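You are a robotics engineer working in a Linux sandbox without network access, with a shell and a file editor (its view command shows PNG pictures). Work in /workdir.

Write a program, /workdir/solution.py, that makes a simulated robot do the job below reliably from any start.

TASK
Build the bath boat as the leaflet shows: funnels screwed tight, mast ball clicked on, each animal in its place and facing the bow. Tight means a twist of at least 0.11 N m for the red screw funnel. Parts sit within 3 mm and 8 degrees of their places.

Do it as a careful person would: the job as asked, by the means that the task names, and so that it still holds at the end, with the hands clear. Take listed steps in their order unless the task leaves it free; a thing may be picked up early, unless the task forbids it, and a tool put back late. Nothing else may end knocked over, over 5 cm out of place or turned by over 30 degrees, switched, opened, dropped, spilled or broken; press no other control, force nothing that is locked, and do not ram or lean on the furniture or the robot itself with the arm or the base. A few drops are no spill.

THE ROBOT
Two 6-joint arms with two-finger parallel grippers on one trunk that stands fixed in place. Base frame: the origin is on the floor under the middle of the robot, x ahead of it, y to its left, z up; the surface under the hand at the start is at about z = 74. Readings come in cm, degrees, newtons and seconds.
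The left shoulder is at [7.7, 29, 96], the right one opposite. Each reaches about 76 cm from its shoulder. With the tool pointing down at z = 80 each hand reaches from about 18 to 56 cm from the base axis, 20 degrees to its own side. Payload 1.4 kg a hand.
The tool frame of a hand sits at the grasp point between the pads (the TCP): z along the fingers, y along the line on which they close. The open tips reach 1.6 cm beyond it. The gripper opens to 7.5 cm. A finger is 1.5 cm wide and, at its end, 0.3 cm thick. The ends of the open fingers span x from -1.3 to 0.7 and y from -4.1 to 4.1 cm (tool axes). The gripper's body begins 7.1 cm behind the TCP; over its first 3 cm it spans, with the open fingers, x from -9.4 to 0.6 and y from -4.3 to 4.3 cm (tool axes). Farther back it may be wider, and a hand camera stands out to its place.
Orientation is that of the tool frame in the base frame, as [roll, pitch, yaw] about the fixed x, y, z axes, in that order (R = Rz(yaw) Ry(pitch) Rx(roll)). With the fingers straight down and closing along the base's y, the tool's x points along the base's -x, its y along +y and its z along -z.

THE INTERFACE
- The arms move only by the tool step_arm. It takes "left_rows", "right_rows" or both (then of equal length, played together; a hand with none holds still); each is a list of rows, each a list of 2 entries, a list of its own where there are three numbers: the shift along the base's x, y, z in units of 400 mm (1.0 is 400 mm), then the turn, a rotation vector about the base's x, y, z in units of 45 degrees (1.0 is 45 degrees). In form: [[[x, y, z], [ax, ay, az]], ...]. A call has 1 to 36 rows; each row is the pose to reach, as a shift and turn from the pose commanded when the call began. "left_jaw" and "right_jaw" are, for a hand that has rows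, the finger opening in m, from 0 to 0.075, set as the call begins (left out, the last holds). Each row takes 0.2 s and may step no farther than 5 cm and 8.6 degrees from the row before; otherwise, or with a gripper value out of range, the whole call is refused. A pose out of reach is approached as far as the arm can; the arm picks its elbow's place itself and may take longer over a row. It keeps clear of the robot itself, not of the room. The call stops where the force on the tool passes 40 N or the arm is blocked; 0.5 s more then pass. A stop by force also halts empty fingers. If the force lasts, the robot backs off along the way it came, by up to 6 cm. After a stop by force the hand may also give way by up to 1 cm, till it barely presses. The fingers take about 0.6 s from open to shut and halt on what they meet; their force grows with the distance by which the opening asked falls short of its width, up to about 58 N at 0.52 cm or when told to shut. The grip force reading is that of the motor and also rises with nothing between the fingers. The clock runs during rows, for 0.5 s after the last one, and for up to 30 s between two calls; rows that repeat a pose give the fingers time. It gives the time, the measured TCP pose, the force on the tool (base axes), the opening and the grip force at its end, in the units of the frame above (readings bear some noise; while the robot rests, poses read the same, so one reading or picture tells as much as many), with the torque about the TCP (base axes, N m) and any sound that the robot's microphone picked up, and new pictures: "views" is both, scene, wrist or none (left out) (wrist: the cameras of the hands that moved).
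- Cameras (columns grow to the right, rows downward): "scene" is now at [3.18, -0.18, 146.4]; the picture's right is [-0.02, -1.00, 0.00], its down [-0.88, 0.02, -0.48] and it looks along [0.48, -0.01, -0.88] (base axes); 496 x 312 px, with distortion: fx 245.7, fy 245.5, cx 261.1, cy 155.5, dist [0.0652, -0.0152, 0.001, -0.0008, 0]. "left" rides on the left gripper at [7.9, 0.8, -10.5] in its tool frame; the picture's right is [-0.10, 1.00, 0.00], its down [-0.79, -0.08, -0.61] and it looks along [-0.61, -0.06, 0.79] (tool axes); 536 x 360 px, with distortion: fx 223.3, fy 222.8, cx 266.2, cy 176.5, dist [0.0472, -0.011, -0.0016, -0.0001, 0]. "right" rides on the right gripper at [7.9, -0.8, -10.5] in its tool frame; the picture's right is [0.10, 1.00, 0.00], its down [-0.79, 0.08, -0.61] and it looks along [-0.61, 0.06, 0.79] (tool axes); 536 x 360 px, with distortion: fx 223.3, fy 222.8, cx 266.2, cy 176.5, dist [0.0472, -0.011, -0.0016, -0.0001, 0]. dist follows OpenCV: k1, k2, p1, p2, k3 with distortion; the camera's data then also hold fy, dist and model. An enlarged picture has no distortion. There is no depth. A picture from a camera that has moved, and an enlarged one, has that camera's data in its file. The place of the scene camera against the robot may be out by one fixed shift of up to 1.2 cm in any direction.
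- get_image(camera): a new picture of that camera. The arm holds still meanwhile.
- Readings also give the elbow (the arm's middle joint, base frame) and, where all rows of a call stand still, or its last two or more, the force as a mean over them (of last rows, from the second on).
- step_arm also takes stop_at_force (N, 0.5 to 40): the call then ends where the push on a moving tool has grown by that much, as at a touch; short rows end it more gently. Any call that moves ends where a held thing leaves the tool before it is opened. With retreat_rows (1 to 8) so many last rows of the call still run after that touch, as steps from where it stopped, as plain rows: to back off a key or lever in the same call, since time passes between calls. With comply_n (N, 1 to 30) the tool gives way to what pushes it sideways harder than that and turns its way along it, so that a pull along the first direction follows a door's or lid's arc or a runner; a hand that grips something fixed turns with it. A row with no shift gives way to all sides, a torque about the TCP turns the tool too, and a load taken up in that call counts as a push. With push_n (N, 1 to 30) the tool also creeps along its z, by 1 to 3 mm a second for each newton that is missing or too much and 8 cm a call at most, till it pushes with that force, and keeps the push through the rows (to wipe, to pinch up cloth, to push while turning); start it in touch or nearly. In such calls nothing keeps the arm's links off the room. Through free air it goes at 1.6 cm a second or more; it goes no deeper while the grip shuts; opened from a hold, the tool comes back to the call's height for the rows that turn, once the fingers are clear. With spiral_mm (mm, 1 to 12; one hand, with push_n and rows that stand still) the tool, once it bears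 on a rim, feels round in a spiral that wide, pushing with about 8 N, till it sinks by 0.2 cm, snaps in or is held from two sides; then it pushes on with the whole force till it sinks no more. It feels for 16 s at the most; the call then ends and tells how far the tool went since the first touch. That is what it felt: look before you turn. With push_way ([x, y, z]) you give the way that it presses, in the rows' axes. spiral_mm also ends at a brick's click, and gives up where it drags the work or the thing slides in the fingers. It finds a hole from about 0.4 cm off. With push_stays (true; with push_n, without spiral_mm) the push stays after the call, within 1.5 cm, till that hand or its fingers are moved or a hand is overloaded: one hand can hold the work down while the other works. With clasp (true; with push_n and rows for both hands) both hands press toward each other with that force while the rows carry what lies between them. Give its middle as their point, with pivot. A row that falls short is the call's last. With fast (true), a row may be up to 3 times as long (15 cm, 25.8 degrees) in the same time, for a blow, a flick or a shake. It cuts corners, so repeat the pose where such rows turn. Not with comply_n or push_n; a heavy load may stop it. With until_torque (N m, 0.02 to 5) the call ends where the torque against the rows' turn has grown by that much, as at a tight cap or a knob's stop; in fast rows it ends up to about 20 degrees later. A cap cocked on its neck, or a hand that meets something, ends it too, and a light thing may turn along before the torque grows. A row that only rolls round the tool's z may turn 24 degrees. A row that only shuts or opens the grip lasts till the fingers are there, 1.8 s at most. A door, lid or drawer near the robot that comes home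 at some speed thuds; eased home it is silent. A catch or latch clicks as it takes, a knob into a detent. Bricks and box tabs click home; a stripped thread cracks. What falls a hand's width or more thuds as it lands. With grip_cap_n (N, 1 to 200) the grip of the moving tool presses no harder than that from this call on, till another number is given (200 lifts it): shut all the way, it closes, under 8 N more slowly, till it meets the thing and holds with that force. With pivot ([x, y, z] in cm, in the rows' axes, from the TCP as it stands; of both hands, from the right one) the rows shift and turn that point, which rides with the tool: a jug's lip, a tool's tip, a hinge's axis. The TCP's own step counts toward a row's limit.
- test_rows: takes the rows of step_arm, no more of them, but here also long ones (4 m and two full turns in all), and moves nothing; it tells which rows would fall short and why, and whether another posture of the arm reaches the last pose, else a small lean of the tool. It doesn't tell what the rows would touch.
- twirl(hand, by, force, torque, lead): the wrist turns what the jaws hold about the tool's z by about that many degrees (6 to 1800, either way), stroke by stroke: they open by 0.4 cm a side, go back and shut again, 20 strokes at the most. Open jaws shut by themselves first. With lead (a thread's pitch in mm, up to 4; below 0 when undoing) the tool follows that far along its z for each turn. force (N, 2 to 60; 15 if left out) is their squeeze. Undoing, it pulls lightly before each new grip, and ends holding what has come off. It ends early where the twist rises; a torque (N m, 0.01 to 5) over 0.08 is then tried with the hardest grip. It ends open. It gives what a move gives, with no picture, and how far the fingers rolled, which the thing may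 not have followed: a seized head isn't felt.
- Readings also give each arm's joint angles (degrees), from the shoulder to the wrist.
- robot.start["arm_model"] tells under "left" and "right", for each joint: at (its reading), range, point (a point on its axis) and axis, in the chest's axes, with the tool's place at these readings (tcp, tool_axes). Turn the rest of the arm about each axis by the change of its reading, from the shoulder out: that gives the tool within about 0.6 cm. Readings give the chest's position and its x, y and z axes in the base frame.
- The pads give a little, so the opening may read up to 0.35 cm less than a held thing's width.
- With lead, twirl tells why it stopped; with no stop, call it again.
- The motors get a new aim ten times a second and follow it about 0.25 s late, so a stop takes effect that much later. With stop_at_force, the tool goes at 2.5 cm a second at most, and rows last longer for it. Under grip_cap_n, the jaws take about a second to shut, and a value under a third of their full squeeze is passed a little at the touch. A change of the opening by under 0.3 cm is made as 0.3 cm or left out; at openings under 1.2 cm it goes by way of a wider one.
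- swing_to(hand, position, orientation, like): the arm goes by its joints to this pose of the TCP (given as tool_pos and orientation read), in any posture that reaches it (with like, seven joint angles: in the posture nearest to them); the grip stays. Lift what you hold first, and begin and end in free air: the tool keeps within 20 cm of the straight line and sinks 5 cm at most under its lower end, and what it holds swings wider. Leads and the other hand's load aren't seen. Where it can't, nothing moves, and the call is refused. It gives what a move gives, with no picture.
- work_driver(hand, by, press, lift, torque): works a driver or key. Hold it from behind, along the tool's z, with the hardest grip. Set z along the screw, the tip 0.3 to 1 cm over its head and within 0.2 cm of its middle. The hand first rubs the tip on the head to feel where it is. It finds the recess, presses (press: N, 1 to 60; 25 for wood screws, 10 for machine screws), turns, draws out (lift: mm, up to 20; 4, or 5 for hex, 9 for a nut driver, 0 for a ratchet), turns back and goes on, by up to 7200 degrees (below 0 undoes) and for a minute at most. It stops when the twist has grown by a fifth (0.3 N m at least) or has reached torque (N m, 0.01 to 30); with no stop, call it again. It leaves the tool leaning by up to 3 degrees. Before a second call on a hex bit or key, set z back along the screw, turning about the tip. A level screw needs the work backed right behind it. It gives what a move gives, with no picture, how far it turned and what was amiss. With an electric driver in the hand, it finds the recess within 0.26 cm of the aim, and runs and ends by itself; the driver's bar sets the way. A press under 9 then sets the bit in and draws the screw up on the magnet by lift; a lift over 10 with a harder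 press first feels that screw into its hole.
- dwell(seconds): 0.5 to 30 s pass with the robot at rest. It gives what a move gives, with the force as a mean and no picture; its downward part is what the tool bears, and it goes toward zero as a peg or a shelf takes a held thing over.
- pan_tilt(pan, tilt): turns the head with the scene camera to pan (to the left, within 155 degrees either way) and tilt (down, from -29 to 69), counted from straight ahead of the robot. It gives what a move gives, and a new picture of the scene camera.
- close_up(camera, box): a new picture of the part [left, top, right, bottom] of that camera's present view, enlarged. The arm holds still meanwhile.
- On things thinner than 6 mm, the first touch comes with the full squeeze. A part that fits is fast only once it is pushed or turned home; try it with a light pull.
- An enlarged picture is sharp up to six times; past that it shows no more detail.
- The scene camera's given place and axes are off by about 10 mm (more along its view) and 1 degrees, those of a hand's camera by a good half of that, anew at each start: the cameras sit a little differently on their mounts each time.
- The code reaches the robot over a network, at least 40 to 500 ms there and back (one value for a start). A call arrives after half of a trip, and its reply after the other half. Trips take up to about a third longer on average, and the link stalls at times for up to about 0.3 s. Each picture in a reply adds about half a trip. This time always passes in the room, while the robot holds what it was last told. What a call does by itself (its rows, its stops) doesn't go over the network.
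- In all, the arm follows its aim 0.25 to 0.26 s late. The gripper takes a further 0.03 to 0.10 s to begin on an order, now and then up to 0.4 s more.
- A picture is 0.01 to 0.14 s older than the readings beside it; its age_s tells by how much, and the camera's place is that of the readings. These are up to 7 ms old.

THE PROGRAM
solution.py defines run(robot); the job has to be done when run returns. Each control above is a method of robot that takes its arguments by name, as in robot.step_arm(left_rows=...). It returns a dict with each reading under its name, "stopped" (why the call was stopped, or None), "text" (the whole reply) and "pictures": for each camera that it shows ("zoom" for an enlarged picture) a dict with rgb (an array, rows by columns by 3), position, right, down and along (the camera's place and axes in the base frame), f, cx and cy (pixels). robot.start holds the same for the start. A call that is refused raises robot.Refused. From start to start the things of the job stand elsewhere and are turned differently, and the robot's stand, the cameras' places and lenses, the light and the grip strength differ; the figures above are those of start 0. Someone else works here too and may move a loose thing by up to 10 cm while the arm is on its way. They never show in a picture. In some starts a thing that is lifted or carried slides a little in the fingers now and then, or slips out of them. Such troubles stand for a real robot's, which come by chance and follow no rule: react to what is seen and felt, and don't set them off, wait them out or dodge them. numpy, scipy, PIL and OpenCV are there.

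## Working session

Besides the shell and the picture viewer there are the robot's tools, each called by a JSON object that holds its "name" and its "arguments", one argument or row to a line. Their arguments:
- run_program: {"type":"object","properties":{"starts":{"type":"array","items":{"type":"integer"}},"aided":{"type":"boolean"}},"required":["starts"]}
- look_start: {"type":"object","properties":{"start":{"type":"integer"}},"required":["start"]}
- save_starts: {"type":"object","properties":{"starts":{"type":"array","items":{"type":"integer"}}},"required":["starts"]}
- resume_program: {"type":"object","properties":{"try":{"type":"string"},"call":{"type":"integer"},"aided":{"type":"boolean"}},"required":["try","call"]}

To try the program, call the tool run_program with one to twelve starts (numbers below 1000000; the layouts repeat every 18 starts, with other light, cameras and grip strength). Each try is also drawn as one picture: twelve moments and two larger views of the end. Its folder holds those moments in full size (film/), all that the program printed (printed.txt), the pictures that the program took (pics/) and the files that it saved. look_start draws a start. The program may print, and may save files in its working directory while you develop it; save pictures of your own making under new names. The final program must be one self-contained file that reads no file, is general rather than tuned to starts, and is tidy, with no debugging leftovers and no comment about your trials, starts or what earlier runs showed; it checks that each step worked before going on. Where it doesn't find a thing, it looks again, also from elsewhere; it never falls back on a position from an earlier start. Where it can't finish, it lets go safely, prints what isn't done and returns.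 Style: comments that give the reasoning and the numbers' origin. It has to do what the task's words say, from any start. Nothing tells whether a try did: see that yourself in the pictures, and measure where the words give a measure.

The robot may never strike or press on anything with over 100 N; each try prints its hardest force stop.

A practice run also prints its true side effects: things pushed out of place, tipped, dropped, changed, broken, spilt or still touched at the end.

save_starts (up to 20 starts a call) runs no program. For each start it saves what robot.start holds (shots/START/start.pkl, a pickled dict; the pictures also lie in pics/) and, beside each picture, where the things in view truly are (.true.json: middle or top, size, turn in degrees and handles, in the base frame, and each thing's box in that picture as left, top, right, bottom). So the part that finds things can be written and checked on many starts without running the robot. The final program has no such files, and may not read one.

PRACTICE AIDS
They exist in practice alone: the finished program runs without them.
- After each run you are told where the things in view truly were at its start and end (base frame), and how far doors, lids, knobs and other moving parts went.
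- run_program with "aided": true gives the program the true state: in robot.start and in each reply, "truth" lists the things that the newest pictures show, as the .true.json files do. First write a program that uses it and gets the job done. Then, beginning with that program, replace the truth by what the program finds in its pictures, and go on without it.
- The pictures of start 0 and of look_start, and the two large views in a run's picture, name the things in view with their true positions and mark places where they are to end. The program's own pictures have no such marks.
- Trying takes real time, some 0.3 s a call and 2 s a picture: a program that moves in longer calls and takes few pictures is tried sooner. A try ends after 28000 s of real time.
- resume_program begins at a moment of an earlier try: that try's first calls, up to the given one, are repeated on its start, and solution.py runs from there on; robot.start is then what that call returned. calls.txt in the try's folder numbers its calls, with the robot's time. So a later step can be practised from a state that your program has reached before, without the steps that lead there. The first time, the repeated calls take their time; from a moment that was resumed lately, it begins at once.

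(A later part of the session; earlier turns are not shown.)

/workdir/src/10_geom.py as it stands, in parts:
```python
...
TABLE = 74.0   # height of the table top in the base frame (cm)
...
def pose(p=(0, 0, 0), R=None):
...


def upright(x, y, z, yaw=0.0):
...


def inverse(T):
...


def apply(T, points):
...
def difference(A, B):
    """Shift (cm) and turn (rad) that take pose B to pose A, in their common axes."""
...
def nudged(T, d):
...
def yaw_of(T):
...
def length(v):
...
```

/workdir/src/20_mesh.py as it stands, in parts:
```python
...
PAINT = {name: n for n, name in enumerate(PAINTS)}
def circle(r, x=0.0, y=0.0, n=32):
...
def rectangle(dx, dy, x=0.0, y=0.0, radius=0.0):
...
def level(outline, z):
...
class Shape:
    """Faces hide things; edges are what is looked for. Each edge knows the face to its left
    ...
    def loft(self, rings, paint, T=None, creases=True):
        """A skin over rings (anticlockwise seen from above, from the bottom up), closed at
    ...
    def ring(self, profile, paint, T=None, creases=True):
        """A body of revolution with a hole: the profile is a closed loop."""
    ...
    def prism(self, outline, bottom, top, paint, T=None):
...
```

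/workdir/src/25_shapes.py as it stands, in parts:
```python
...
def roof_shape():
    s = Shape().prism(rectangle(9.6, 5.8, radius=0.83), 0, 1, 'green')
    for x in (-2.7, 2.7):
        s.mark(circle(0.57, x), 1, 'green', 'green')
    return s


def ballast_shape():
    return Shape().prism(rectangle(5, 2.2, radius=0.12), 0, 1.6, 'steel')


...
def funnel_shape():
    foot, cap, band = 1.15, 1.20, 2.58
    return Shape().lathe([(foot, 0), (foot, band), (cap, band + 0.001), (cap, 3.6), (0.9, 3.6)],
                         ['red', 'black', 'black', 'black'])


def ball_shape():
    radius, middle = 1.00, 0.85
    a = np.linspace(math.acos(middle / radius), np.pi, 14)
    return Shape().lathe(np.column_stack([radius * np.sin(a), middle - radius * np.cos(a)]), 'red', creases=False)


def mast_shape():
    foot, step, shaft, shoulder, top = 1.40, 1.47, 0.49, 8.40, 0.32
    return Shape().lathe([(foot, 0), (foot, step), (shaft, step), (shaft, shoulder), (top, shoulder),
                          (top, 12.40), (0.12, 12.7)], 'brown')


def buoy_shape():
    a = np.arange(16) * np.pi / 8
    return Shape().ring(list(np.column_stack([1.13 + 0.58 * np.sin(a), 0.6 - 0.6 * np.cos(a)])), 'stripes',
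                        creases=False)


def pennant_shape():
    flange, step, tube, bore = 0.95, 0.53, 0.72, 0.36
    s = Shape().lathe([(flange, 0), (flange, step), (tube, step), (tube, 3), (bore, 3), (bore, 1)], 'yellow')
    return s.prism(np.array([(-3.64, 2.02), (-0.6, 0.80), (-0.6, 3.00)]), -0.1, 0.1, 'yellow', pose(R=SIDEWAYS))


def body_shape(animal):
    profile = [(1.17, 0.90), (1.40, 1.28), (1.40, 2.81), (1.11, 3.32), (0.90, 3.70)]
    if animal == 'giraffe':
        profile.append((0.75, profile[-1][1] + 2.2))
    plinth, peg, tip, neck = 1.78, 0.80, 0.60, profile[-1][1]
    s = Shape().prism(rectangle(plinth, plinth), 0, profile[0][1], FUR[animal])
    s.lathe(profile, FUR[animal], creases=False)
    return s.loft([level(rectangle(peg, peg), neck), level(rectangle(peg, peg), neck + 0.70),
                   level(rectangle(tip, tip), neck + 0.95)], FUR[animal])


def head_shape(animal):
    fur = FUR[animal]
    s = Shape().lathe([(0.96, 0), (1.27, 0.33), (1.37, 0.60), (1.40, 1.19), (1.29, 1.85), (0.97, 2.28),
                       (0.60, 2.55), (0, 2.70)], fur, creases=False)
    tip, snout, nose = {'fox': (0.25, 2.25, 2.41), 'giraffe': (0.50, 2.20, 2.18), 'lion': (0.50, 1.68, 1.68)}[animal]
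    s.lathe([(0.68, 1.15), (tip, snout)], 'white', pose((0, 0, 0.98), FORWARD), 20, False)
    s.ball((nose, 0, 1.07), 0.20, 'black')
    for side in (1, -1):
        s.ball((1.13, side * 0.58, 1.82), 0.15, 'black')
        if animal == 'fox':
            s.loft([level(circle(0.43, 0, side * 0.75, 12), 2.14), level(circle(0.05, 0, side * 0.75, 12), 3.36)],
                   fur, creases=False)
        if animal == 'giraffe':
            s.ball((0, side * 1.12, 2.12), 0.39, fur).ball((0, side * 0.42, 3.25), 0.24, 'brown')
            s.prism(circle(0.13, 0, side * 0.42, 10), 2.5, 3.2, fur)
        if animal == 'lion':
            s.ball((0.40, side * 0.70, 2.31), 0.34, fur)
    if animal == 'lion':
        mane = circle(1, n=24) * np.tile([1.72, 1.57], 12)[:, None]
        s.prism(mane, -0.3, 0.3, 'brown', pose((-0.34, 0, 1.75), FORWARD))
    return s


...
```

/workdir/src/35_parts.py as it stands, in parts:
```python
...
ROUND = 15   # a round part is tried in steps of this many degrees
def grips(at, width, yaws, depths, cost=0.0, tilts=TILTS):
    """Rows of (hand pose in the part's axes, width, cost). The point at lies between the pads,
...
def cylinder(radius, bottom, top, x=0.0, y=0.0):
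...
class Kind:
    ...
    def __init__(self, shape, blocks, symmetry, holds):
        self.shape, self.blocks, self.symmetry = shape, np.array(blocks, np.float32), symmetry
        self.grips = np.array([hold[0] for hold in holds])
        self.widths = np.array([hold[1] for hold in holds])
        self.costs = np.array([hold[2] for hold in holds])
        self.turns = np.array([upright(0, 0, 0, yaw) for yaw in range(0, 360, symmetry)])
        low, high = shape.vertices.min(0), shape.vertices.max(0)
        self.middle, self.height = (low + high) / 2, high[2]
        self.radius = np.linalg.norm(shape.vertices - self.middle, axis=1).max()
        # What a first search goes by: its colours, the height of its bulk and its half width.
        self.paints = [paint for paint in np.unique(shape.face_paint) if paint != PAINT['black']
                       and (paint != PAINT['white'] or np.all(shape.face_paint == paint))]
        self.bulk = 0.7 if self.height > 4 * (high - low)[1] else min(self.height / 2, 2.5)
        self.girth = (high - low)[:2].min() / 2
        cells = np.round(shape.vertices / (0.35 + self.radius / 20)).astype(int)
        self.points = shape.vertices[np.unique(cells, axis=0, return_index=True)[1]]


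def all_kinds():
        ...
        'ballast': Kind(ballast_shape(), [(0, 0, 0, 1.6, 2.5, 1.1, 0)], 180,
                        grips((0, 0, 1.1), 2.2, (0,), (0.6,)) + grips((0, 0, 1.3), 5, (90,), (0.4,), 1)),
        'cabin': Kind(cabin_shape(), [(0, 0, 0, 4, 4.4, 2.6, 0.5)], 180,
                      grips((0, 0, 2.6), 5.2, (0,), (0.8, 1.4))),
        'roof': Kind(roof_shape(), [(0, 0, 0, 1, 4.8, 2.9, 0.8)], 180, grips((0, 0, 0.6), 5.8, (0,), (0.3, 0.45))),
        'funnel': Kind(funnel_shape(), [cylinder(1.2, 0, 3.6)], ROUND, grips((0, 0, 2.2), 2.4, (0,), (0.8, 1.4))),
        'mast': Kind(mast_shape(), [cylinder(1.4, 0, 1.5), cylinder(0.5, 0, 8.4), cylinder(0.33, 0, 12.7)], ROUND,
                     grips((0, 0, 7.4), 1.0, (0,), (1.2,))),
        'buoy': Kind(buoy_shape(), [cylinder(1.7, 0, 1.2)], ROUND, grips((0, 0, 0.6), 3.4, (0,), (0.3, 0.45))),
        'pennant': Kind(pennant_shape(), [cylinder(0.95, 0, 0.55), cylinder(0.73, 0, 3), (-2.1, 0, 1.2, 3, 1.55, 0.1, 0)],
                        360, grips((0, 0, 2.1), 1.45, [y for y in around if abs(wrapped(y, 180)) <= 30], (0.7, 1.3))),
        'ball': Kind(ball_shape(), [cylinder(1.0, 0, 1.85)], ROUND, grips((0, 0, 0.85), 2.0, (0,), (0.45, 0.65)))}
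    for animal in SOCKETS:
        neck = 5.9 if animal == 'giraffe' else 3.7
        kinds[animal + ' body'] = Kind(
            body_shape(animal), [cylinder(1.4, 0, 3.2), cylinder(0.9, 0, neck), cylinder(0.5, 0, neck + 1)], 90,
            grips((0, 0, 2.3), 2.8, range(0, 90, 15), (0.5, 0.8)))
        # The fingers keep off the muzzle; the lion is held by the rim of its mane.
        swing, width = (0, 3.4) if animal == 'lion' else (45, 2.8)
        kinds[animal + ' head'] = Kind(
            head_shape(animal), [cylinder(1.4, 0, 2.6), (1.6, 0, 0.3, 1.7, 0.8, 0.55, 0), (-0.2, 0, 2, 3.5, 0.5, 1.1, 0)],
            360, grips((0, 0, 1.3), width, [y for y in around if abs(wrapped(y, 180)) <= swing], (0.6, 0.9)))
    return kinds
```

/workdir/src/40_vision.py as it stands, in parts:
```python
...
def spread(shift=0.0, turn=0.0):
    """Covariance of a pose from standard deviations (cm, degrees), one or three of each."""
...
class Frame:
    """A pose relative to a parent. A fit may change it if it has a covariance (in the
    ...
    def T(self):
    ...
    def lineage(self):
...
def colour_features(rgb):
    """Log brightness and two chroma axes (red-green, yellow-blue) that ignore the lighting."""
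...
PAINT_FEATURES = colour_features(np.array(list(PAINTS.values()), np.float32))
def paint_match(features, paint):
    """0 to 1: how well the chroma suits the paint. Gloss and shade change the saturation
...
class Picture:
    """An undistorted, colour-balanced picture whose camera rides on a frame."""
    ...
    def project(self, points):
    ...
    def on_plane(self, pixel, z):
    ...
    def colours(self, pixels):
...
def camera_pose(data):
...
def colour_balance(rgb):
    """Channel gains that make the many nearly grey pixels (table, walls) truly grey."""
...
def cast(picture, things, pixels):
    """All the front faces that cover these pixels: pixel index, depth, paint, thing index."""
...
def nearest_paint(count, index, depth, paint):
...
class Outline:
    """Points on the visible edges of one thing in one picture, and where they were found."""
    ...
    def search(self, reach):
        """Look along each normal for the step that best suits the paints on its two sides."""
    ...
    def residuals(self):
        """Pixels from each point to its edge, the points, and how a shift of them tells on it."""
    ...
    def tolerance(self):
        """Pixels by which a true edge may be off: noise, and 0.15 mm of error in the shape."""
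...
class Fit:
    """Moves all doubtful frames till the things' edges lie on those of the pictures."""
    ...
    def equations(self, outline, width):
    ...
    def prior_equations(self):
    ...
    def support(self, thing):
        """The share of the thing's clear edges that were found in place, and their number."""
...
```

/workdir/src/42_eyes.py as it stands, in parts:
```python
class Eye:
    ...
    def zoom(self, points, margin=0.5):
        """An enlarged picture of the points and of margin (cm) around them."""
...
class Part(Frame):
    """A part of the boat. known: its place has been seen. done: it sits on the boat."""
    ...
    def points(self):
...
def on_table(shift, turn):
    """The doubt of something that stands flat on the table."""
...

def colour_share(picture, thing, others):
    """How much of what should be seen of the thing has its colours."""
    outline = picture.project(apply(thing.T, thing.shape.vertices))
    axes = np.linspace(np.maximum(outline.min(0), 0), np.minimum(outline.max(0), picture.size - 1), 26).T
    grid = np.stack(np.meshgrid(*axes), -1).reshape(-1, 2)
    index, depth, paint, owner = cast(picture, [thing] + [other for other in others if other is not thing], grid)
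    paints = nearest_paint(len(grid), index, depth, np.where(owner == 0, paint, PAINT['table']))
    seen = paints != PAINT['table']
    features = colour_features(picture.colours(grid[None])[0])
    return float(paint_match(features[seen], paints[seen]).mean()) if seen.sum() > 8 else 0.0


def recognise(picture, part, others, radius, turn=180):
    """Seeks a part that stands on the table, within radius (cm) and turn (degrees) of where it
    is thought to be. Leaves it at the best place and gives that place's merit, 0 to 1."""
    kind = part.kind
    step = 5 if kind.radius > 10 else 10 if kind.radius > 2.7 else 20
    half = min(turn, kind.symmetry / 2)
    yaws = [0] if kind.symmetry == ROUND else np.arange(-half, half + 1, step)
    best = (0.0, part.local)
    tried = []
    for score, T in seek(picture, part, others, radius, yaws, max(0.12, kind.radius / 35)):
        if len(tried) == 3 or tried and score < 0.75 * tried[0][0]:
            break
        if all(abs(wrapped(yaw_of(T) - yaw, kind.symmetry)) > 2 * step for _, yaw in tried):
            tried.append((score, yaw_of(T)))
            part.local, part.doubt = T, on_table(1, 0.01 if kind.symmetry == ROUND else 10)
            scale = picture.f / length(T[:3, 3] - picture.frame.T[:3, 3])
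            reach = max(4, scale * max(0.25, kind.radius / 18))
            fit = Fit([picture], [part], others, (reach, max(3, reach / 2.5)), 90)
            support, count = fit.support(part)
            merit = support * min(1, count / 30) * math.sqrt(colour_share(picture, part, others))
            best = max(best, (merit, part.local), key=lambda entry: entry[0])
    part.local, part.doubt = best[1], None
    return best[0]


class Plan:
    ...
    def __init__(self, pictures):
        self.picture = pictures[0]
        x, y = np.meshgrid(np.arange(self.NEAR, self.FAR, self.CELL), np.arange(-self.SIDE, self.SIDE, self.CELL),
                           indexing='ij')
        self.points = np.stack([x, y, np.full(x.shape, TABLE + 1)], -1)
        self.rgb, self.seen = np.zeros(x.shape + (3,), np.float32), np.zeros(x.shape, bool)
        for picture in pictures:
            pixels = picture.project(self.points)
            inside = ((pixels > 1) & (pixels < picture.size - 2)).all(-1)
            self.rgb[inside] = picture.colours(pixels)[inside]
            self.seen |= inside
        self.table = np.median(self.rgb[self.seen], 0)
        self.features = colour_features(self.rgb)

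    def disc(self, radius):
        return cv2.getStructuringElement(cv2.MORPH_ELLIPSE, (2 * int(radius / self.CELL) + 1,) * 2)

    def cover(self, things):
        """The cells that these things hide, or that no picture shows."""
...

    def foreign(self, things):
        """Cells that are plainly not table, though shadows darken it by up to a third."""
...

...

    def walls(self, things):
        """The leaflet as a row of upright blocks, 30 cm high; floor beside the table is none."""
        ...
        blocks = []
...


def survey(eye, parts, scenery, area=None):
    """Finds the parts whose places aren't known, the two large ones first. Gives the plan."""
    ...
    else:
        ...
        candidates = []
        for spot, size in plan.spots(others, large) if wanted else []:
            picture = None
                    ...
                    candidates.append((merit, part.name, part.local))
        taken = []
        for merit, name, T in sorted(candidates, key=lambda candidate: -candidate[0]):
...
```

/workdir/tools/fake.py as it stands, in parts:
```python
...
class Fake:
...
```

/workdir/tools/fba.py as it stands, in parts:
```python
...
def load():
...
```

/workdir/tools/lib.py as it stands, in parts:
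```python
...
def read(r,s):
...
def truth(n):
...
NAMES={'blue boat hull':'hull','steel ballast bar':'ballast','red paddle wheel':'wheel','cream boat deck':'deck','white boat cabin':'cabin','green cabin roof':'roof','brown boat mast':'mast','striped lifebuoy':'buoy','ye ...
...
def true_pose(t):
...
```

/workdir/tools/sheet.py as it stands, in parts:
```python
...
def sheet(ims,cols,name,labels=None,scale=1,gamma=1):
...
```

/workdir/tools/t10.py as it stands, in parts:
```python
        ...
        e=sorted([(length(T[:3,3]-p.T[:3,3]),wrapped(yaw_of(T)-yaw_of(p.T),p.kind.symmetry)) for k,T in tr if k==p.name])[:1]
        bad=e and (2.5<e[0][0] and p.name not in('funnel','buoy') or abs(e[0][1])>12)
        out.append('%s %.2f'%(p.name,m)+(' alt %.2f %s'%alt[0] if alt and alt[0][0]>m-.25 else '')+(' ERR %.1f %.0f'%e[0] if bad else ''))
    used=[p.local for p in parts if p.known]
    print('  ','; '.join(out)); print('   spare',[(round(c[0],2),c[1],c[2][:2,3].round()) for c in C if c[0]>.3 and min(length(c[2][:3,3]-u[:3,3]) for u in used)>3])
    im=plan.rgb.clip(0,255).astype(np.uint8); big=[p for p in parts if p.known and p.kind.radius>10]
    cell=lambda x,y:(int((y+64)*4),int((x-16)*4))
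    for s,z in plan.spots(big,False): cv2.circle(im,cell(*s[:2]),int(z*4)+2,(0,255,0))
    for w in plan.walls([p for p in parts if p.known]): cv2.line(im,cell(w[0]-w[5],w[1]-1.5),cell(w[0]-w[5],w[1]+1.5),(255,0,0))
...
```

View /workdir/pics/a.png

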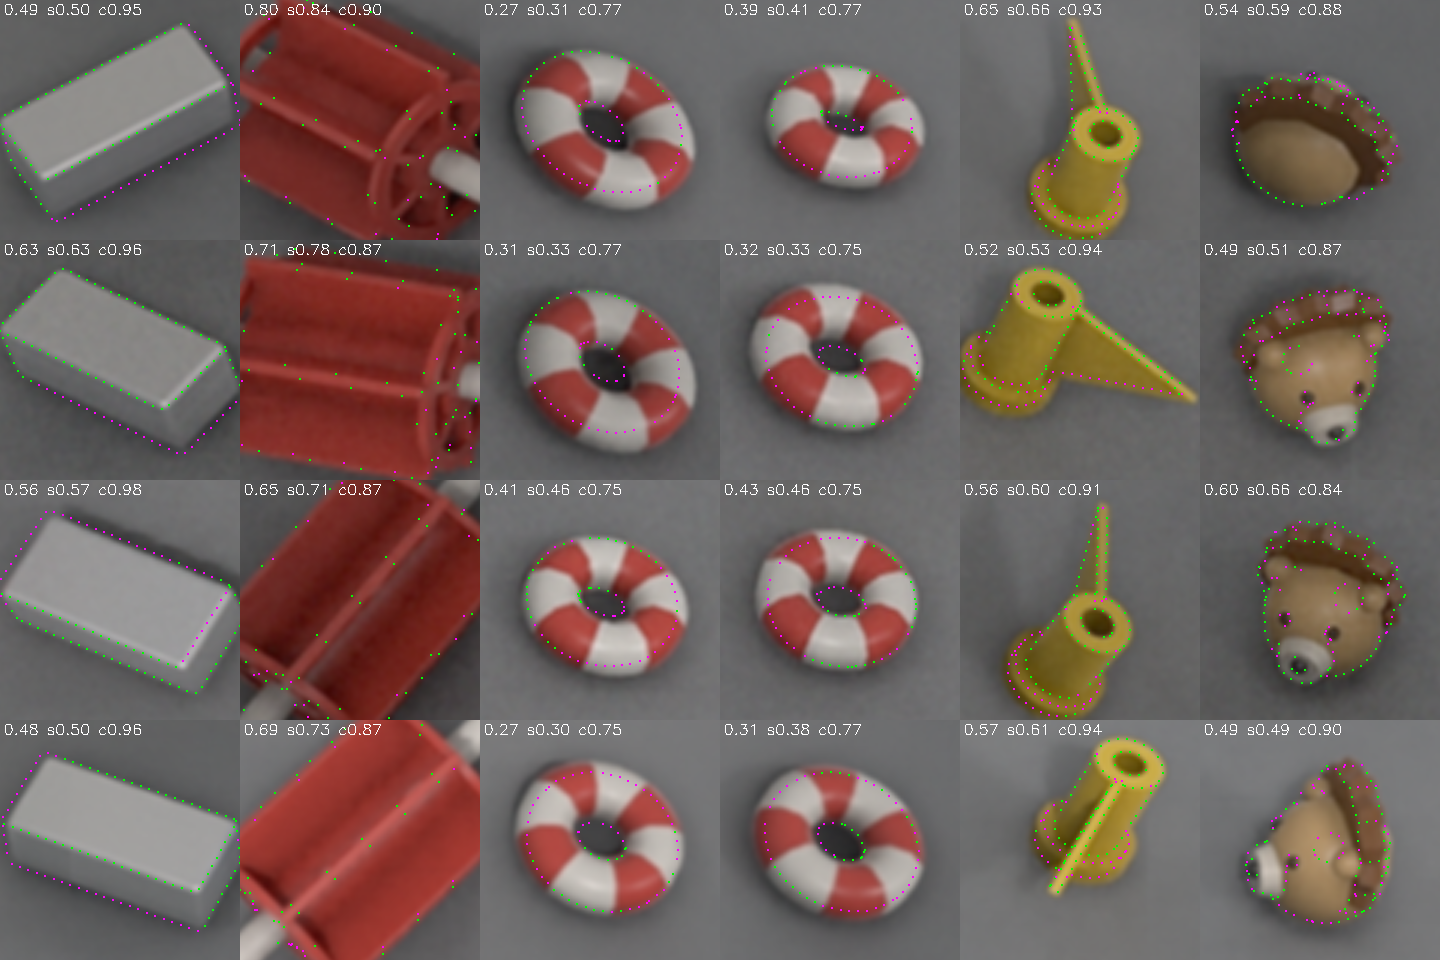

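```bash
cd /workdir; cat > tools/refine.py <<'E'
# refine two-decimal literals of one shape function. obs: list of dict(pics=[Picture], part=Frame(with doubt), others=[Frame], arg=())
from fake import *
import re, lib
PAT=re.compile(r'(?<![\w.])\d+\.\d\d(?!\d)')
def refine(fn,obs,reaches=(8,8,6,6,4,4,3,3,3),write=False,sd=.08):
    path='/workdir/src/25_shapes.py'; src=open(path).read(); a=src.index('def '+fn+'('); b=src.find('\n\n\n',a); b=len(src) if b<0 else b; text=src[a:b]
    x0=np.array([float(v) for v in PAT.findall(text)]); x=x0.copy()
    def code(x,f='%.6f'): it=iter(x); return PAT.sub(lambda m:f%next(it),text)
    def make(x,arg): g=dict(vars(lib)); exec(code(x),g); return g[fn](*arg)
    for o in obs:
        fr=[f for it in [o['part']]+[p.frame for p in o['pics']] for f in it.lineage()]; o['free']=[f for f in dict.fromkeys(fr) if f.doubt is not None]; o['prior']=[f.local.copy() for f in o['free']]
    for reach in reaches:
        S={};D={}
        for arg in {o['arg'] for o in obs}:
            S[arg]=make(x,arg); D[arg]=np.array([(make(x+1e-3*e,arg).vertices-S[arg].vertices)/1e-3 for e in np.eye(len(x))])
        HH=np.eye(len(x))/sd**2; gg=(x0-x)/sd**2; back=[]; sup=[]
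        for o in obs:
            t=o['part']; t.shape=S[o['arg']]; F=Fit.__new__(Fit); F.free=o['free']; F.prior=o['prior']; n=6*len(F.free)
            H=np.zeros((n+len(x),)*2); g=np.zeros(len(H)); H[:n,:n],g[:n]=F.prior_equations(); F.outlines=[]
            for p in o['pics']:
                ol=Outline(p,t,[t]+o['others'],260)
                if len(ol.points)<5: continue
                k=max(1,p.f/length(t.T[:3,3]-p.frame.T[:3,3])/20); ol.search(int(reach*k)); F.outlines.append(ol)
                J,r,w=F.equations(ol,reach*k*.6); slope=ol.residuals()[2]@t.T[:3,:3]; e=t.shape.edges[ol.edge]; sh=ol.share[:,None]
                J=np.column_stack([J,np.einsum('pnk,nk->np',D[o['arg']][:,e[:,0]]*(1-sh)+D[o['arg']][:,e[:,1]]*sh,slope)])
                H+=J.T@(J*w[:,None]); g+=J.T@(r*w)
            Hi=np.linalg.inv(H[:n,:n]); HH+=H[n:,n:]-H[n:,:n]@Hi@H[:n,n:]; gg+=g[n:]-H[n:,:n]@Hi@g[:n]; back.append((Hi,g[:n],H[:n,n:])); o['out']=F.outlines; sup.append(F.support(t)[0])
        dx=np.linalg.solve(HH,gg); x+=dx
        for o,(Hi,g,B) in zip(obs,back):
            for f,d in zip(o['free'],(Hi@(g-B@dx)).reshape(-1,6)): f.local=nudged(f.local,d)
    s=np.sqrt(np.diag(np.linalg.inv(HH)))
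    print(fn,len(obs),'support %.2f'%np.mean(sup),' '.join('%.2f>%.2f(%d)'%(a,b,c*100+.5) for a,b,c in zip(x0,x,s) if abs(a-b)>.014))
    if write: open(path,'w').write(src[:a]+code(np.abs(x),'%.2f')+src[b:])
def show(obs,n=12,size=240):
    ims=[]
    for o in obs[:n]:
        for ol in o['out']:
            p=ol.picture; px=p.project(apply(o['part'].T,o['part'].shape.vertices)); c=(px.min(0)+px.max(0))/2; h=np.ptp(px,axis=0).max()*.55; z=size/2/h
            M=np.array([[z,0,size/2-c[0]*z],[0,z,size/2-c[1]*z]]); im=(255*(np.clip(cv2.warpAffine(p.rgb,M,(size,size),flags=cv2.INTER_CUBIC),0,255)/255)**.7).astype(np.uint8)
            r=ol.residuals()[0]; ok=(abs(r)<2.5*ol.tolerance())&(ol.weight>.2)
            for (u,v),k in zip(p.project(apply(o['part'].T,ol.points))*z+M[:,2],ok): im[max(int(v+.5),0):int(v+1.5),max(int(u+.5),0):int(u+1.5)]=(0,255,0) if k else (255,0,255)
            ims.append(im)
    return ims
E
cat > tools/t12.py <<'E'
from refine import *
from scipy.optimize import least_squares
lib.trace=lambda *a:0
K=all_kinds()
if not os.path.exists('scenes.pkl'):
  out={}
  for n in(0,1,4,5,7,11,15):
    R=Fake(n); cam=Frame(camera_pose(R.full)); eye=Eye(R,'scene',cam,R.full); parts=[Part(k,K[k]) for k in list(K)+['funnel','buoy']]; survey(eye,parts,[])
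    tr=[true_pose(t) for t in truth(n) if NAMES.get(t['name'],t['name']) in K]
    pairs=[(eye.lens.project(p.T[:3,3]),T[:3,3]) for p in parts if p.known for k,T in tr if k==p.name and length(T[:3,3]-p.T[:3,3])<4]; C0=cam.local.copy()
    def res(x): cam.local=nudged(C0,x); return np.r_[np.ravel([eye.lens.project(X)-u for u,X in pairs])/.2,x[:3],x[3:]*57]
    x=least_squares(res,np.zeros(6),loss='soft_l1').x; res(x)
    found=[(p.name,p.T[:3,3].copy(),yaw_of(p.T)) for p in parts if p.known and p.name in('funnel','ball') and not any(k==p.name and length(T[:3,3]-p.T[:3,3])<4 for k,T in tr)]
    for k,X,y in found: cam1=cam.local; cam.local=C0; u=eye.lens.project(X); cam.local=cam1; tr.append((k,pose(eye.lens.on_plane(u,74))))
    th=[Frame(T,doubt=on_table(.06,.5),shape=K[k].shape,name=k) for k,T in tr]; cam.doubt=spread(.5,.5)
    pic=Picture(dict(rgb=R.big,f=R.F,cx=R.c[0],cy=R.c[1]),cam,eye.balance); Fit([pic],th,[],(8,5,3))
    d=difference(cam.local,C0); print(n,d[:3],np.degrees(d[3:])); out[n]=(cam.local,[(t.name,t.local) for t in th])
  pickle.dump(out,open('scenes.pkl','wb'))
def scene_obs():
  O={}
  for n,(C,th) in pickle.load(open('scenes.pkl','rb')).items():
    R=Fake(n); bal=colour_balance(R.full['rgb']); cam=Frame(C); fr=[Frame(T,doubt=on_table(.3,3),shape=K[k].shape,name=k) for k,T in th]
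    for t in fr:
        px=apply(inverse(C)@t.T,t.shape.vertices); px=px[:,:2]/px[:,2:]*R.F+R.c; lo=np.maximum(px.min(0)-25,0).astype(int); hi=(px.max(0)+25).astype(int)
        pic=Picture(dict(rgb=R.big[lo[1]:hi[1],lo[0]:hi[0]],f=R.F,cx=R.c[0]-lo[0],cy=R.c[1]-lo[1]),cam,bal); w=t.name.split()
        O.setdefault(w[-1],[]).append(dict(pics=[pic],part=t,others=[Frame(f.local,shape=f.shape) for f in fr if f is not t],arg=tuple(w[:-1])))
  return O
if __name__=='__main__':
  O=scene_obs(); ims=[]
  for k in [a for a in sys.argv[1:] if a!='w']: refine(k+'_shape',O[k],write='w' in sys.argv,sd=.15); ims+=show(O[k],6 if k in('head','body') else 3)
  sheet(ims,6,'pics/a.png')
E
python - <<'E'
p='/workdir/src/25_shapes.py'; s=open(p).read()
s=s.replace("return Shape().ring(list(np.column_stack([1.13 + 0.58 * np.sin(a), 0.6 - 0.6 * np.cos(a)])), 'stripes',","return Shape().ring(list(np.column_stack([1.22 + 0.62 * np.sin(a), 0.60 * (1 - np.cos(a))])), 'stripes',")
s=s.replace("return Shape().prism(rectangle(5, 2.2, radius=0.12), 0, 1.6, 'steel')","long, wide, high, bevel = 5.00, 2.20, 1.60, 0.10\n    side, lid = rectangle(long, wide, radius=0.12), rectangle(long - 2 * bevel, wide - 2 * bevel, radius=0.05)\n    return Shape().loft([level(lid, 0), level(side, bevel), level(side, high - bevel), level(lid, high)], 'steel')")
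s=s.replace("flange, step, tube, bore = 0.95, 0.53, 0.72, 0.36","flange, step, tube, bore = 1.08, 0.35, 0.72, 0.38")
s=s.replace("np.tile([1.72, 1.57], 12)","np.tile([1.80, 1.65], 12)").replace("s.prism(mane, -0.3, 0.3,","s.prism(mane, -0.30, 0.30,")
open(p,'w').write(s)
E
python tools/t12.py buoy ballast pennant ball funnel mast head body wheel roof cabin deck hull
```

```text
0 [-0.71 -1.04 -0.58] [-1.11  0.15 -0.12]
1 [0.09 0.92 0.43] [0.37 0.14 0.55]
4 [ 0.56 -0.83 -1.6 ] [ 0.62 -0.49 -0.27]
5 [-0.18  0.03  0.33] [-1.   -0.35  0.45]
7 [ 1.14  0.54 -0.77] [0.04 0.51 0.72]
11 [-0.4  -0.69 -0.75] [ 0.1  -1.28 -0.23]
15 [ 0.39  0.27 -0.25] [ 0.58 -0.14 -0.61]
buoy_shape 14 support 0.74 1.22>1.25(0) 0.62>0.64(0) 0.60>0.57(1)
ballast_shape 7 support 0.99 5.00>4.95(1) 2.20>2.16(1) 0.12>0.19(2)
pennant_shape 7 support 0.91 1.08>1.10(1) 0.35>0.48(2) 0.72>0.75(0) 0.38>0.36(1) 3.64>3.79(3) 2.02>2.10(3) 0.80>0.73(4) 3.00>3.04(3)
ball_shape 7 support 1.00 1.00>1.07(0) 0.85>0.89(3)
funnel_shape 10 support 0.96 1.15>1.20(0) 1.20>1.23(0) 2.58>2.55(1)
mast_shape 7 support 0.96 1.47>1.43(2) 8.40>8.35(2) 12.40>12.35(3)
head_shape 21 support 0.76 1.27>1.24(3) 0.33>0.30(5) 1.37>1.35(1) 0.60>0.53(4) 1.40>1.42(1) 1.19>1.17(5) 0.97>0.95(8) 0.25>0.22(2) 2.25>2.27(2) 0.50>0.47(3) 1.68>1.72(2) 1.68>1.70(3) 0.68>0.63(1) 1.15>1.33(1) 1.07>1.05(3) 1.13>1.35(2) 0.58>0.78(2) 1.82>1.53(4) 0.15>0.25(1) 0.43>0.48(2) 0.75>0.77(3) 2.14>2.01(4) 0.05>0.09(2) 0.75>0.73(2) 3.36>3.30(5) 2.12>2.33(3) 0.39>0.34(1) 0.40>0.30(2) 0.70>0.64(2) 2.31>2.40(4) 0.34>0.37(2) 1.80>1.77(1) 1.65>1.62(2) 1.75>1.77(3)
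body_shape 21 support 0.91 0.90>0.87(4) 1.28>1.24(2) 2.81>2.75(2) 1.11>1.09(7) 3.70>3.65(2) 1.78>1.80(1) 0.80>0.82(1) 0.60>0.80(1) 0.70>0.66(14) 0.95>0.79(1)
wheel_shape 7 support 0.84 2.11>2.20(8) 1.59>1.61(2) 0.91>0.93(2)
roof_shape 7 support 0.92 0.83>0.87(2)
cabin_shape 7 support 0.89 0.54>0.57(3) 0.08>0.06(2)
deck_shape 7 support 0.95 1.46>1.38(1) 15.95>15.93(3) 0.46>0.37(1) 5.50>5.48(2) 3.07>3.09(1) 1.90>1.93(1)
hull_shape 7 support 0.95 1.79>1.76(14) 5.80>5.78(13) 8.67>8.61(13) 2.33>2.24(10) 11.05>10.99(12) 0.45>0.43(1) 0.40>0.43(13) 2.78>2.74(8) 2.78>2.75(9) 1.13>1.11(5) 16.25>16.23(3) 1.57>1.50(2) 0.30>0.29(2) 1.38>1.40(4) 1.20>1.26(3)
```

View /workdir/pics/a.png

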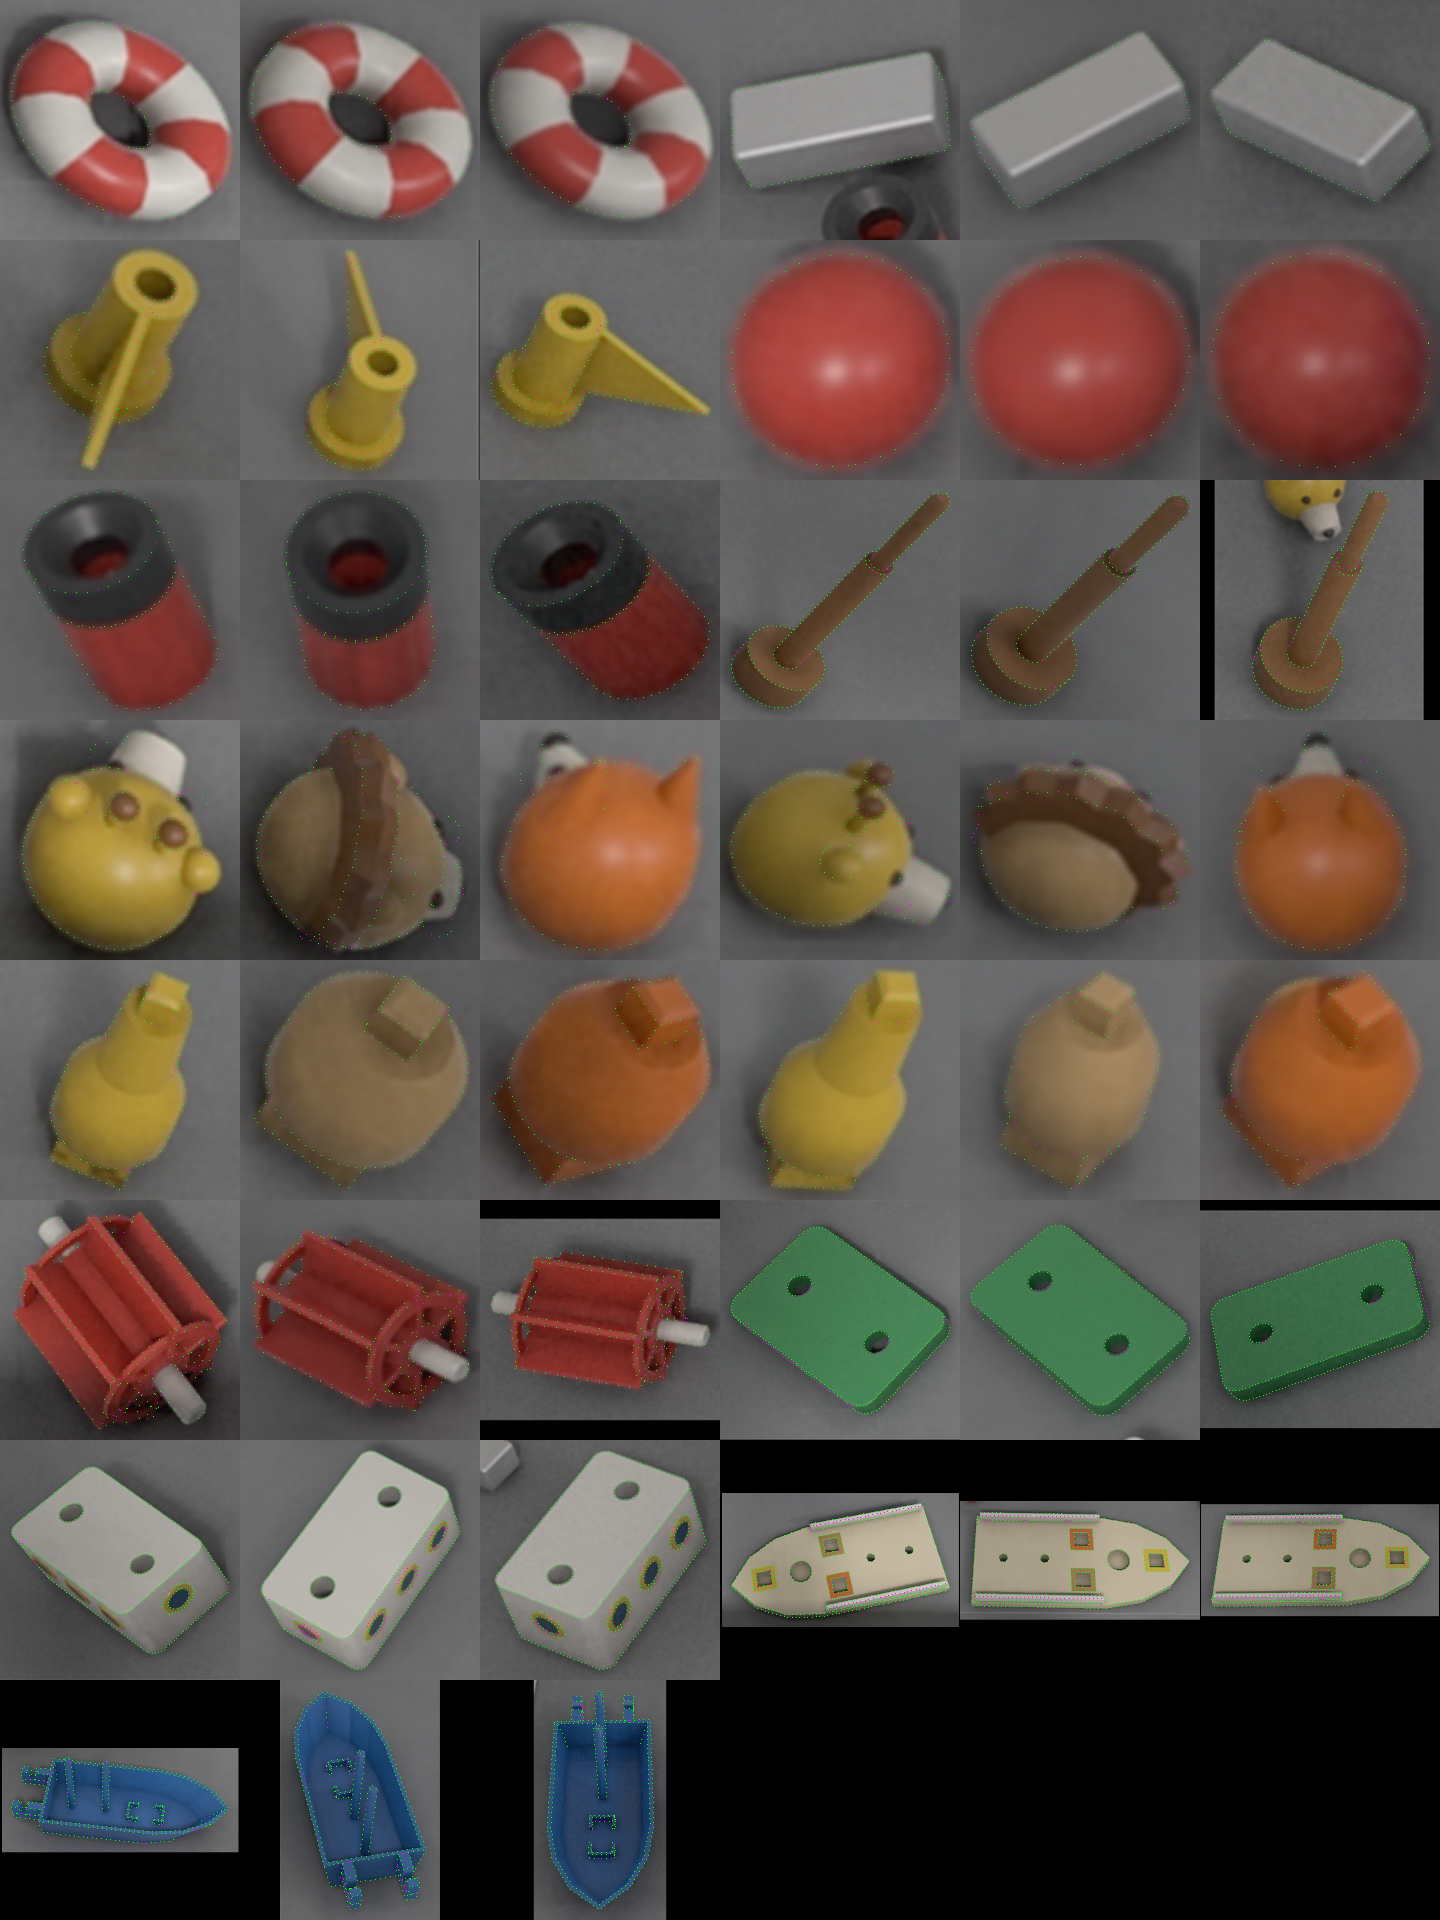

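```bash
cd /workdir; python - <<'E'
p='/workdir/src/25_shapes.py'; s=open(p).read()
for a,b in [("1.22 + 0.62 * np.sin(a), 0.60","1.25 + 0.63 * np.sin(a), 0.59"),("5.00, 2.20, 1.60, 0.10","4.97, 2.17, 1.60, 0.10"),("rectangle(long, wide, radius=0.12), rectangle(long - 2 * bevel, wide - 2 * bevel, radius=0.05)","rectangle(long, wide, radius=0.18), rectangle(long - 2 * bevel, wide - 2 * bevel, radius=0.1)"),
("1.08, 0.35, 0.72, 0.38","1.10, 0.48, 0.75, 0.37"),("(-3.64, 2.02), (-0.6, 0.80), (-0.6, 3.00)","(-3.78, 2.08), (-0.6, 0.75), (-0.6, 3.00)"),("radius, middle = 1.00, 0.85","radius, middle = 1.07, 0.89"),
("1.15, 1.20, 2.58","1.20, 1.23, 2.57"),("1.40, 1.47, 0.49, 8.40, 0.32","1.40, 1.44, 0.49, 8.38, 0.32"),("1.78, 0.80, 0.60, profile","1.79, 0.81, 0.72, profile"),("neck + 0.70","neck + 0.80"),("neck + 0.95","neck + 0.88"),
("(0, side * 1.12, 2.12), 0.39","(0, side * 1.12, 2.30), 0.34"),("(0.40, side * 0.70, 2.31), 0.34","(0.32, side * 0.66, 2.38), 0.36"),("[1.80, 1.65]","[1.77, 1.62]"),("(1.13, side * 0.58, 1.82), 0.15","(1.1, side * 0.6, 1.8), 0.15"),("circle(0.43, 0, side * 0.75, 12), 2.14","circle(0.47, 0, side * 0.75, 12), 2.03"),("radius=0.83","radius=0.86")]:
    assert a in s,a; s=s.replace(a,b)
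open(p,'w').write(s)
p='/workdir/src/35_parts.py'; s=open(p).read()
for a,b in [("[cylinder(1.7, 0, 1.2)], ROUND, grips((0, 0, 0.6), 3.4","[cylinder(1.88, 0, 1.2)], ROUND, grips((0, 0, 0.6), 3.75"),("cylinder(0.95, 0, 0.55), cylinder(0.73, 0, 3), (-2.1, 0, 1.2, 3, 1.55","cylinder(1.1, 0, 0.5), cylinder(0.75, 0, 3), (-2.2, 0, 1.2, 3, 1.6"),("2.1), 1.45,","2.1), 1.5,"),("[cylinder(1.0, 0, 1.85)], ROUND, grips((0, 0, 0.85), 2.0","[cylinder(1.07, 0, 1.95)], ROUND, grips((0, 0, 0.9), 2.15"),("(0, 3.4) if","(0, 3.5) if")]:
    assert a in s,a; s=s.replace(a,b)
open(p,'w').write(s)
p='/workdir/src/42_eyes.py'; s=open(p).read()
a=s.index("    def foreign(self"); b=s.index("    def walls(")
s=s[:a]+'''    def closed(self, mask, radius):
        return cv2.morphologyEx(mask.astype(np.uint8), cv2.MORPH_CLOSE, self.disc(radius))

    def foreign(self, things):
        """Cells that are plainly not table; darker ones may be shadows."""
        return self.closed(((self.lightness > 0.13) | (self.chroma > 0.08)) & ~self.cover(things), 1)

    def beyond(self, things):
        """The leaflet and the floor: foreign patches far wider than any loose part."""
        return cv2.morphologyEx(self.foreign(things), cv2.MORPH_OPEN, self.disc(7))

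    def patches(self, mask, least):
        """Middles and inner radii of the patches whose inner radius is at least that (cm)."""
        depth = cv2.GaussianBlur(cv2.distanceTransform(mask, cv2.DIST_L2, 5) * self.CELL, (0, 0), 4 * least)
        peaks = np.argwhere((depth > least) & (depth == cv2.dilate(depth, self.disc(1))))
        found = []
        for cell in sorted(map(tuple, peaks), key=lambda cell: -depth[cell]):
            if all(length(self.points[cell] - point) > 1.3 * size + 1 for point, size in found):
                found.append((self.points[cell], depth[cell]))
        return found

    def spots(self, things, kinds):
        """For each patch that none of the things explains, the kinds whose size and colours it has."""
        free = ~self.cover(things)
        coloured = (self.chroma > 0.11) & free
        if min(kind.radius for kind in kinds) > 10:
            searches = [(self.closed(coloured, 1.3), 2.5, kinds)]
        else:
            free &= self.beyond(things) == 0
            plain = np.where(free & ~coloured, self.lightness, 0)
            ground = cv2.medianBlur((plain * 200 + 128).clip(0, 255).astype(np.uint8), 55) / 200 - 0.64
            pale = free & ~coloured & (plain > ground + 0.075) & (ground < 0.08)
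            searches = [(self.closed(coloured & free, 0.8), 0.33, [kind for kind in kinds if not kind.grey]),
                        (self.closed(pale, 0.8), 0.5, [kind for kind in kinds if kind.grey])]
        for mask, least, sought in searches:
            for spot, size in self.patches(mask, least):
                near = self.features[np.linalg.norm(self.points - spot, axis=-1) < max(size, 0.8)]
                yield spot, [kind for kind in sought if 0.3 * kind.girth < size < 1.6 * kind.girth + 0.4 and np.mean(
                    np.max([paint_match(near, paint) for paint in kind.paints], 0) > 0.4) > 0.3]

'''+s[b:]
s=s.replace("""        self.features = colour_features(self.rgb)
""","""        self.features = colour_features(self.rgb)
        change = self.features - colour_features(self.table)
        self.lightness, self.chroma = change[..., 0], np.hypot(change[..., 1], change[..., 2])
""")
a=s.index("        for spot, size in plan.spots(others"); b=s.index("        taken = []")
s=s[:a]+'''        sample = {part.kind: part for part in wanted}
        for spot, kinds in plan.spots(others, list(sample)) if wanted else []:
            picture = eye.zoom([spot], 22 if large else 11) if kinds else None
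            for kind in kinds:
                part = sample[kind]
                at = picture.on_plane(picture.project(spot), TABLE + kind.bulk)
                part.parent, part.local = None, upright(at[0], at[1], TABLE)
                merit = recognise(picture, part, others, 1.5 + kind.radius / 3)
                candidates.append((merit, part.name, part.local))
'''+s[b:]
a=s.index("def colour_share"); b=s.index("def recognise")
s=s[:a]+'''def colour_share(picture, thing, others):
    """How much of what should be seen of the thing has its colours and stands out from the ground."""
    outline = picture.project(apply(thing.T, thing.shape.vertices))
    axes = np.linspace(np.maximum(outline.min(0) - 4, 0), np.minimum(outline.max(0) + 4, picture.size - 1), 28).T
    grid = np.stack(np.meshgrid(*axes), -1).reshape(-1, 2)
    index, depth, paint, owner = cast(picture, [thing] + [other for other in others if other is not thing], grid)
    paints = nearest_paint(len(grid), index, depth, np.where(owner == 0, paint, PAINT['any']))
    ground = paints == PAINT['table']
    seen = ~ground & (paints != PAINT['any'])
    if seen.sum() < 8:
        return 0.0
    features = colour_features(picture.colours(grid[None])[0])
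    match = paint_match(features[seen], paints[seen])
    if ground.sum() > 8:
        match *= np.clip(np.linalg.norm(features[seen] - np.median(features[ground], 0), axis=1) / 0.1, 0, 1)
    return float(match.mean())


'''+s[b:]
open(p,'w').write(s)
p='/workdir/src/35_parts.py'; s=open(p).read()
s=s.replace("""        self.bulk =""","""        self.grey = all(length(PAINT_FEATURES[paint, 1:]) < 0.1 for paint in self.paints)
        self.bulk =""")
open(p,'w').write(s)
p='/workdir/tools/t10.py'; s=open(p).read()
s=s.replace("bad=e and (2.5<e[0][0]","bad=e and (4<e[0][0]").replace("or abs(e[0][1])>12","or abs(e[0][1])>12 and p.kind.symmetry>15").replace("out.append('%s %.2f'%(p.name,m)+","if m<.7 or bad or alt and alt[0][0]>m-.25: out.append('%s %.2f'%(p.name,m)+")
s=s.replace("[(round(c[0],2),c[1],c[2][:2,3].round()) for","['%.2f %s %s'%(c[0],c[1],c[2][:2,3].round()) for").replace("for s,z in plan.spots(big,False): cv2.circle(im,cell(*s[:2]),int(z*4)+2,(0,255,0))","")
open(p,'w').write(s)
E
python tools/t10.py 0 1 4 5 7 11 15
```

```text
0 time 8.1 zooms 29 cands 84
   deck 0.70; wheel 0.49; cabin 0.47; roof 0.62; buoy 0.66; lion head 0.68 alt 0.48 lion body; buoy 0.63
   spare ['0.33 ballast [17. 57.]', '0.48 ballast [69. 12.]', '0.37 cabin [73. 13.]']
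1 time 8.2 zooms 34 cands 91
   lion head 0.51 alt 0.30 fox head; buoy 0.68
   spare ['0.44 ballast [80. 65.]', '0.44 ballast [20. 40.]', '0.32 ballast [20.  6.]', '0.41 ballast [26. 37.]', '0.39 ballast [ 21. -24.]', '0.31 ballast [35. 64.]', '0.34 ballast [81. 11.]', '0.38 ballast [69. 15.]', '0.34 ballast [ 19. -37.]']
4 time 7.2 zooms 33 cands 80
   mast 0.71 alt 0.54 lion body; lion head 0.54; giraffe head 0.62; buoy 0.69
   spare ['0.44 ballast [18. 44.]', '0.34 ballast [25. 42.]', '0.39 ballast [ 65. -62.]', '0.33 ballast [25. 32.]', '0.45 ballast [73. 18.]', '0.41 ballast [ 19. -20.]', '0.38 ballast [19.  9.]', '0.38 ballast [ 19. -34.]', '0.31 cabin [ 18. -35.]', '0.42 ballast [ 20. -24.]', '0.41 ballast [ 26. -37.]']
5 time 9.2 zooms 40 cands 108
   buoy 0.59; fox head 0.64; lion head 0.63; buoy 0.48
   spare ['0.42 ballast [ 62. -59.]', '0.42 ballast [ 53. -59.]', '0.45 ballast [20. 45.]', '0.40 ballast [ 25. -34.]', '0.34 ballast [ 19. -35.]', '0.43 ballast [25. 42.]', '0.38 ballast [26. 34.]', '0.37 ballast [20. 11.]', '0.46 ballast [76. 10.]', '0.40 ballast [ 21. -19.]', '0.35 ballast [20. 34.]']
7 time 8.7 zooms 43 cands 106
   hull 0.60; cabin 0.69; lion head 0.61 alt 0.40 lion body; giraffe head 0.66; funnel 0.60; buoy 0.62
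   spare ['0.45 ballast [20. 44.]', '0.38 ballast [26. 40.]', '0.31 ballast [ 20. -21.]', '0.37 ballast [19.  9.]', '0.57 ballast [20. 32.]', '0.59 ballast [20. 26.]', '0.45 ballast [ 20. -24.]', '0.40 ballast [77. 14.]', '0.64 ballast [20. 36.]', '0.39 ballast [ 65. -63.]', '0.40 ballast [26. 32.]', '0.41 ballast [ 26. -37.]', '0.32 ballast [19. 20.]']
11 time 8.9 zooms 37 cands 92
   hull 0.66; wheel 0.70; cabin 0.58; mast 0.63; buoy 0.66; lion head 0.48 alt 0.37 lion body; buoy 0.55
   spare ['0.43 ballast [18. 39.]', '0.46 ballast [75. 61.]', '0.50 ballast [69.  7.]', '0.33 ballast [19. 10.]', '0.39 ballast [ 20. -28.]', '0.38 ballast [25. 38.]', '0.35 ballast [ 19. -41.]', '0.36 ballast [ 20. -25.]']
15 time 8.2 zooms 35 cands 86
   lion head 0.70
   spare ['0.36 ballast [ 55. -62.]', '0.45 ballast [19. 43.]', '0.40 ballast [19.  9.]', '0.35 ballast [25. 32.]', '0.38 ballast [ 19. -23.]', '0.45 ballast [72. 12.]', '0.36 ballast [ 19. -33.]', '0.42 ballast [ 26. -37.]']
```

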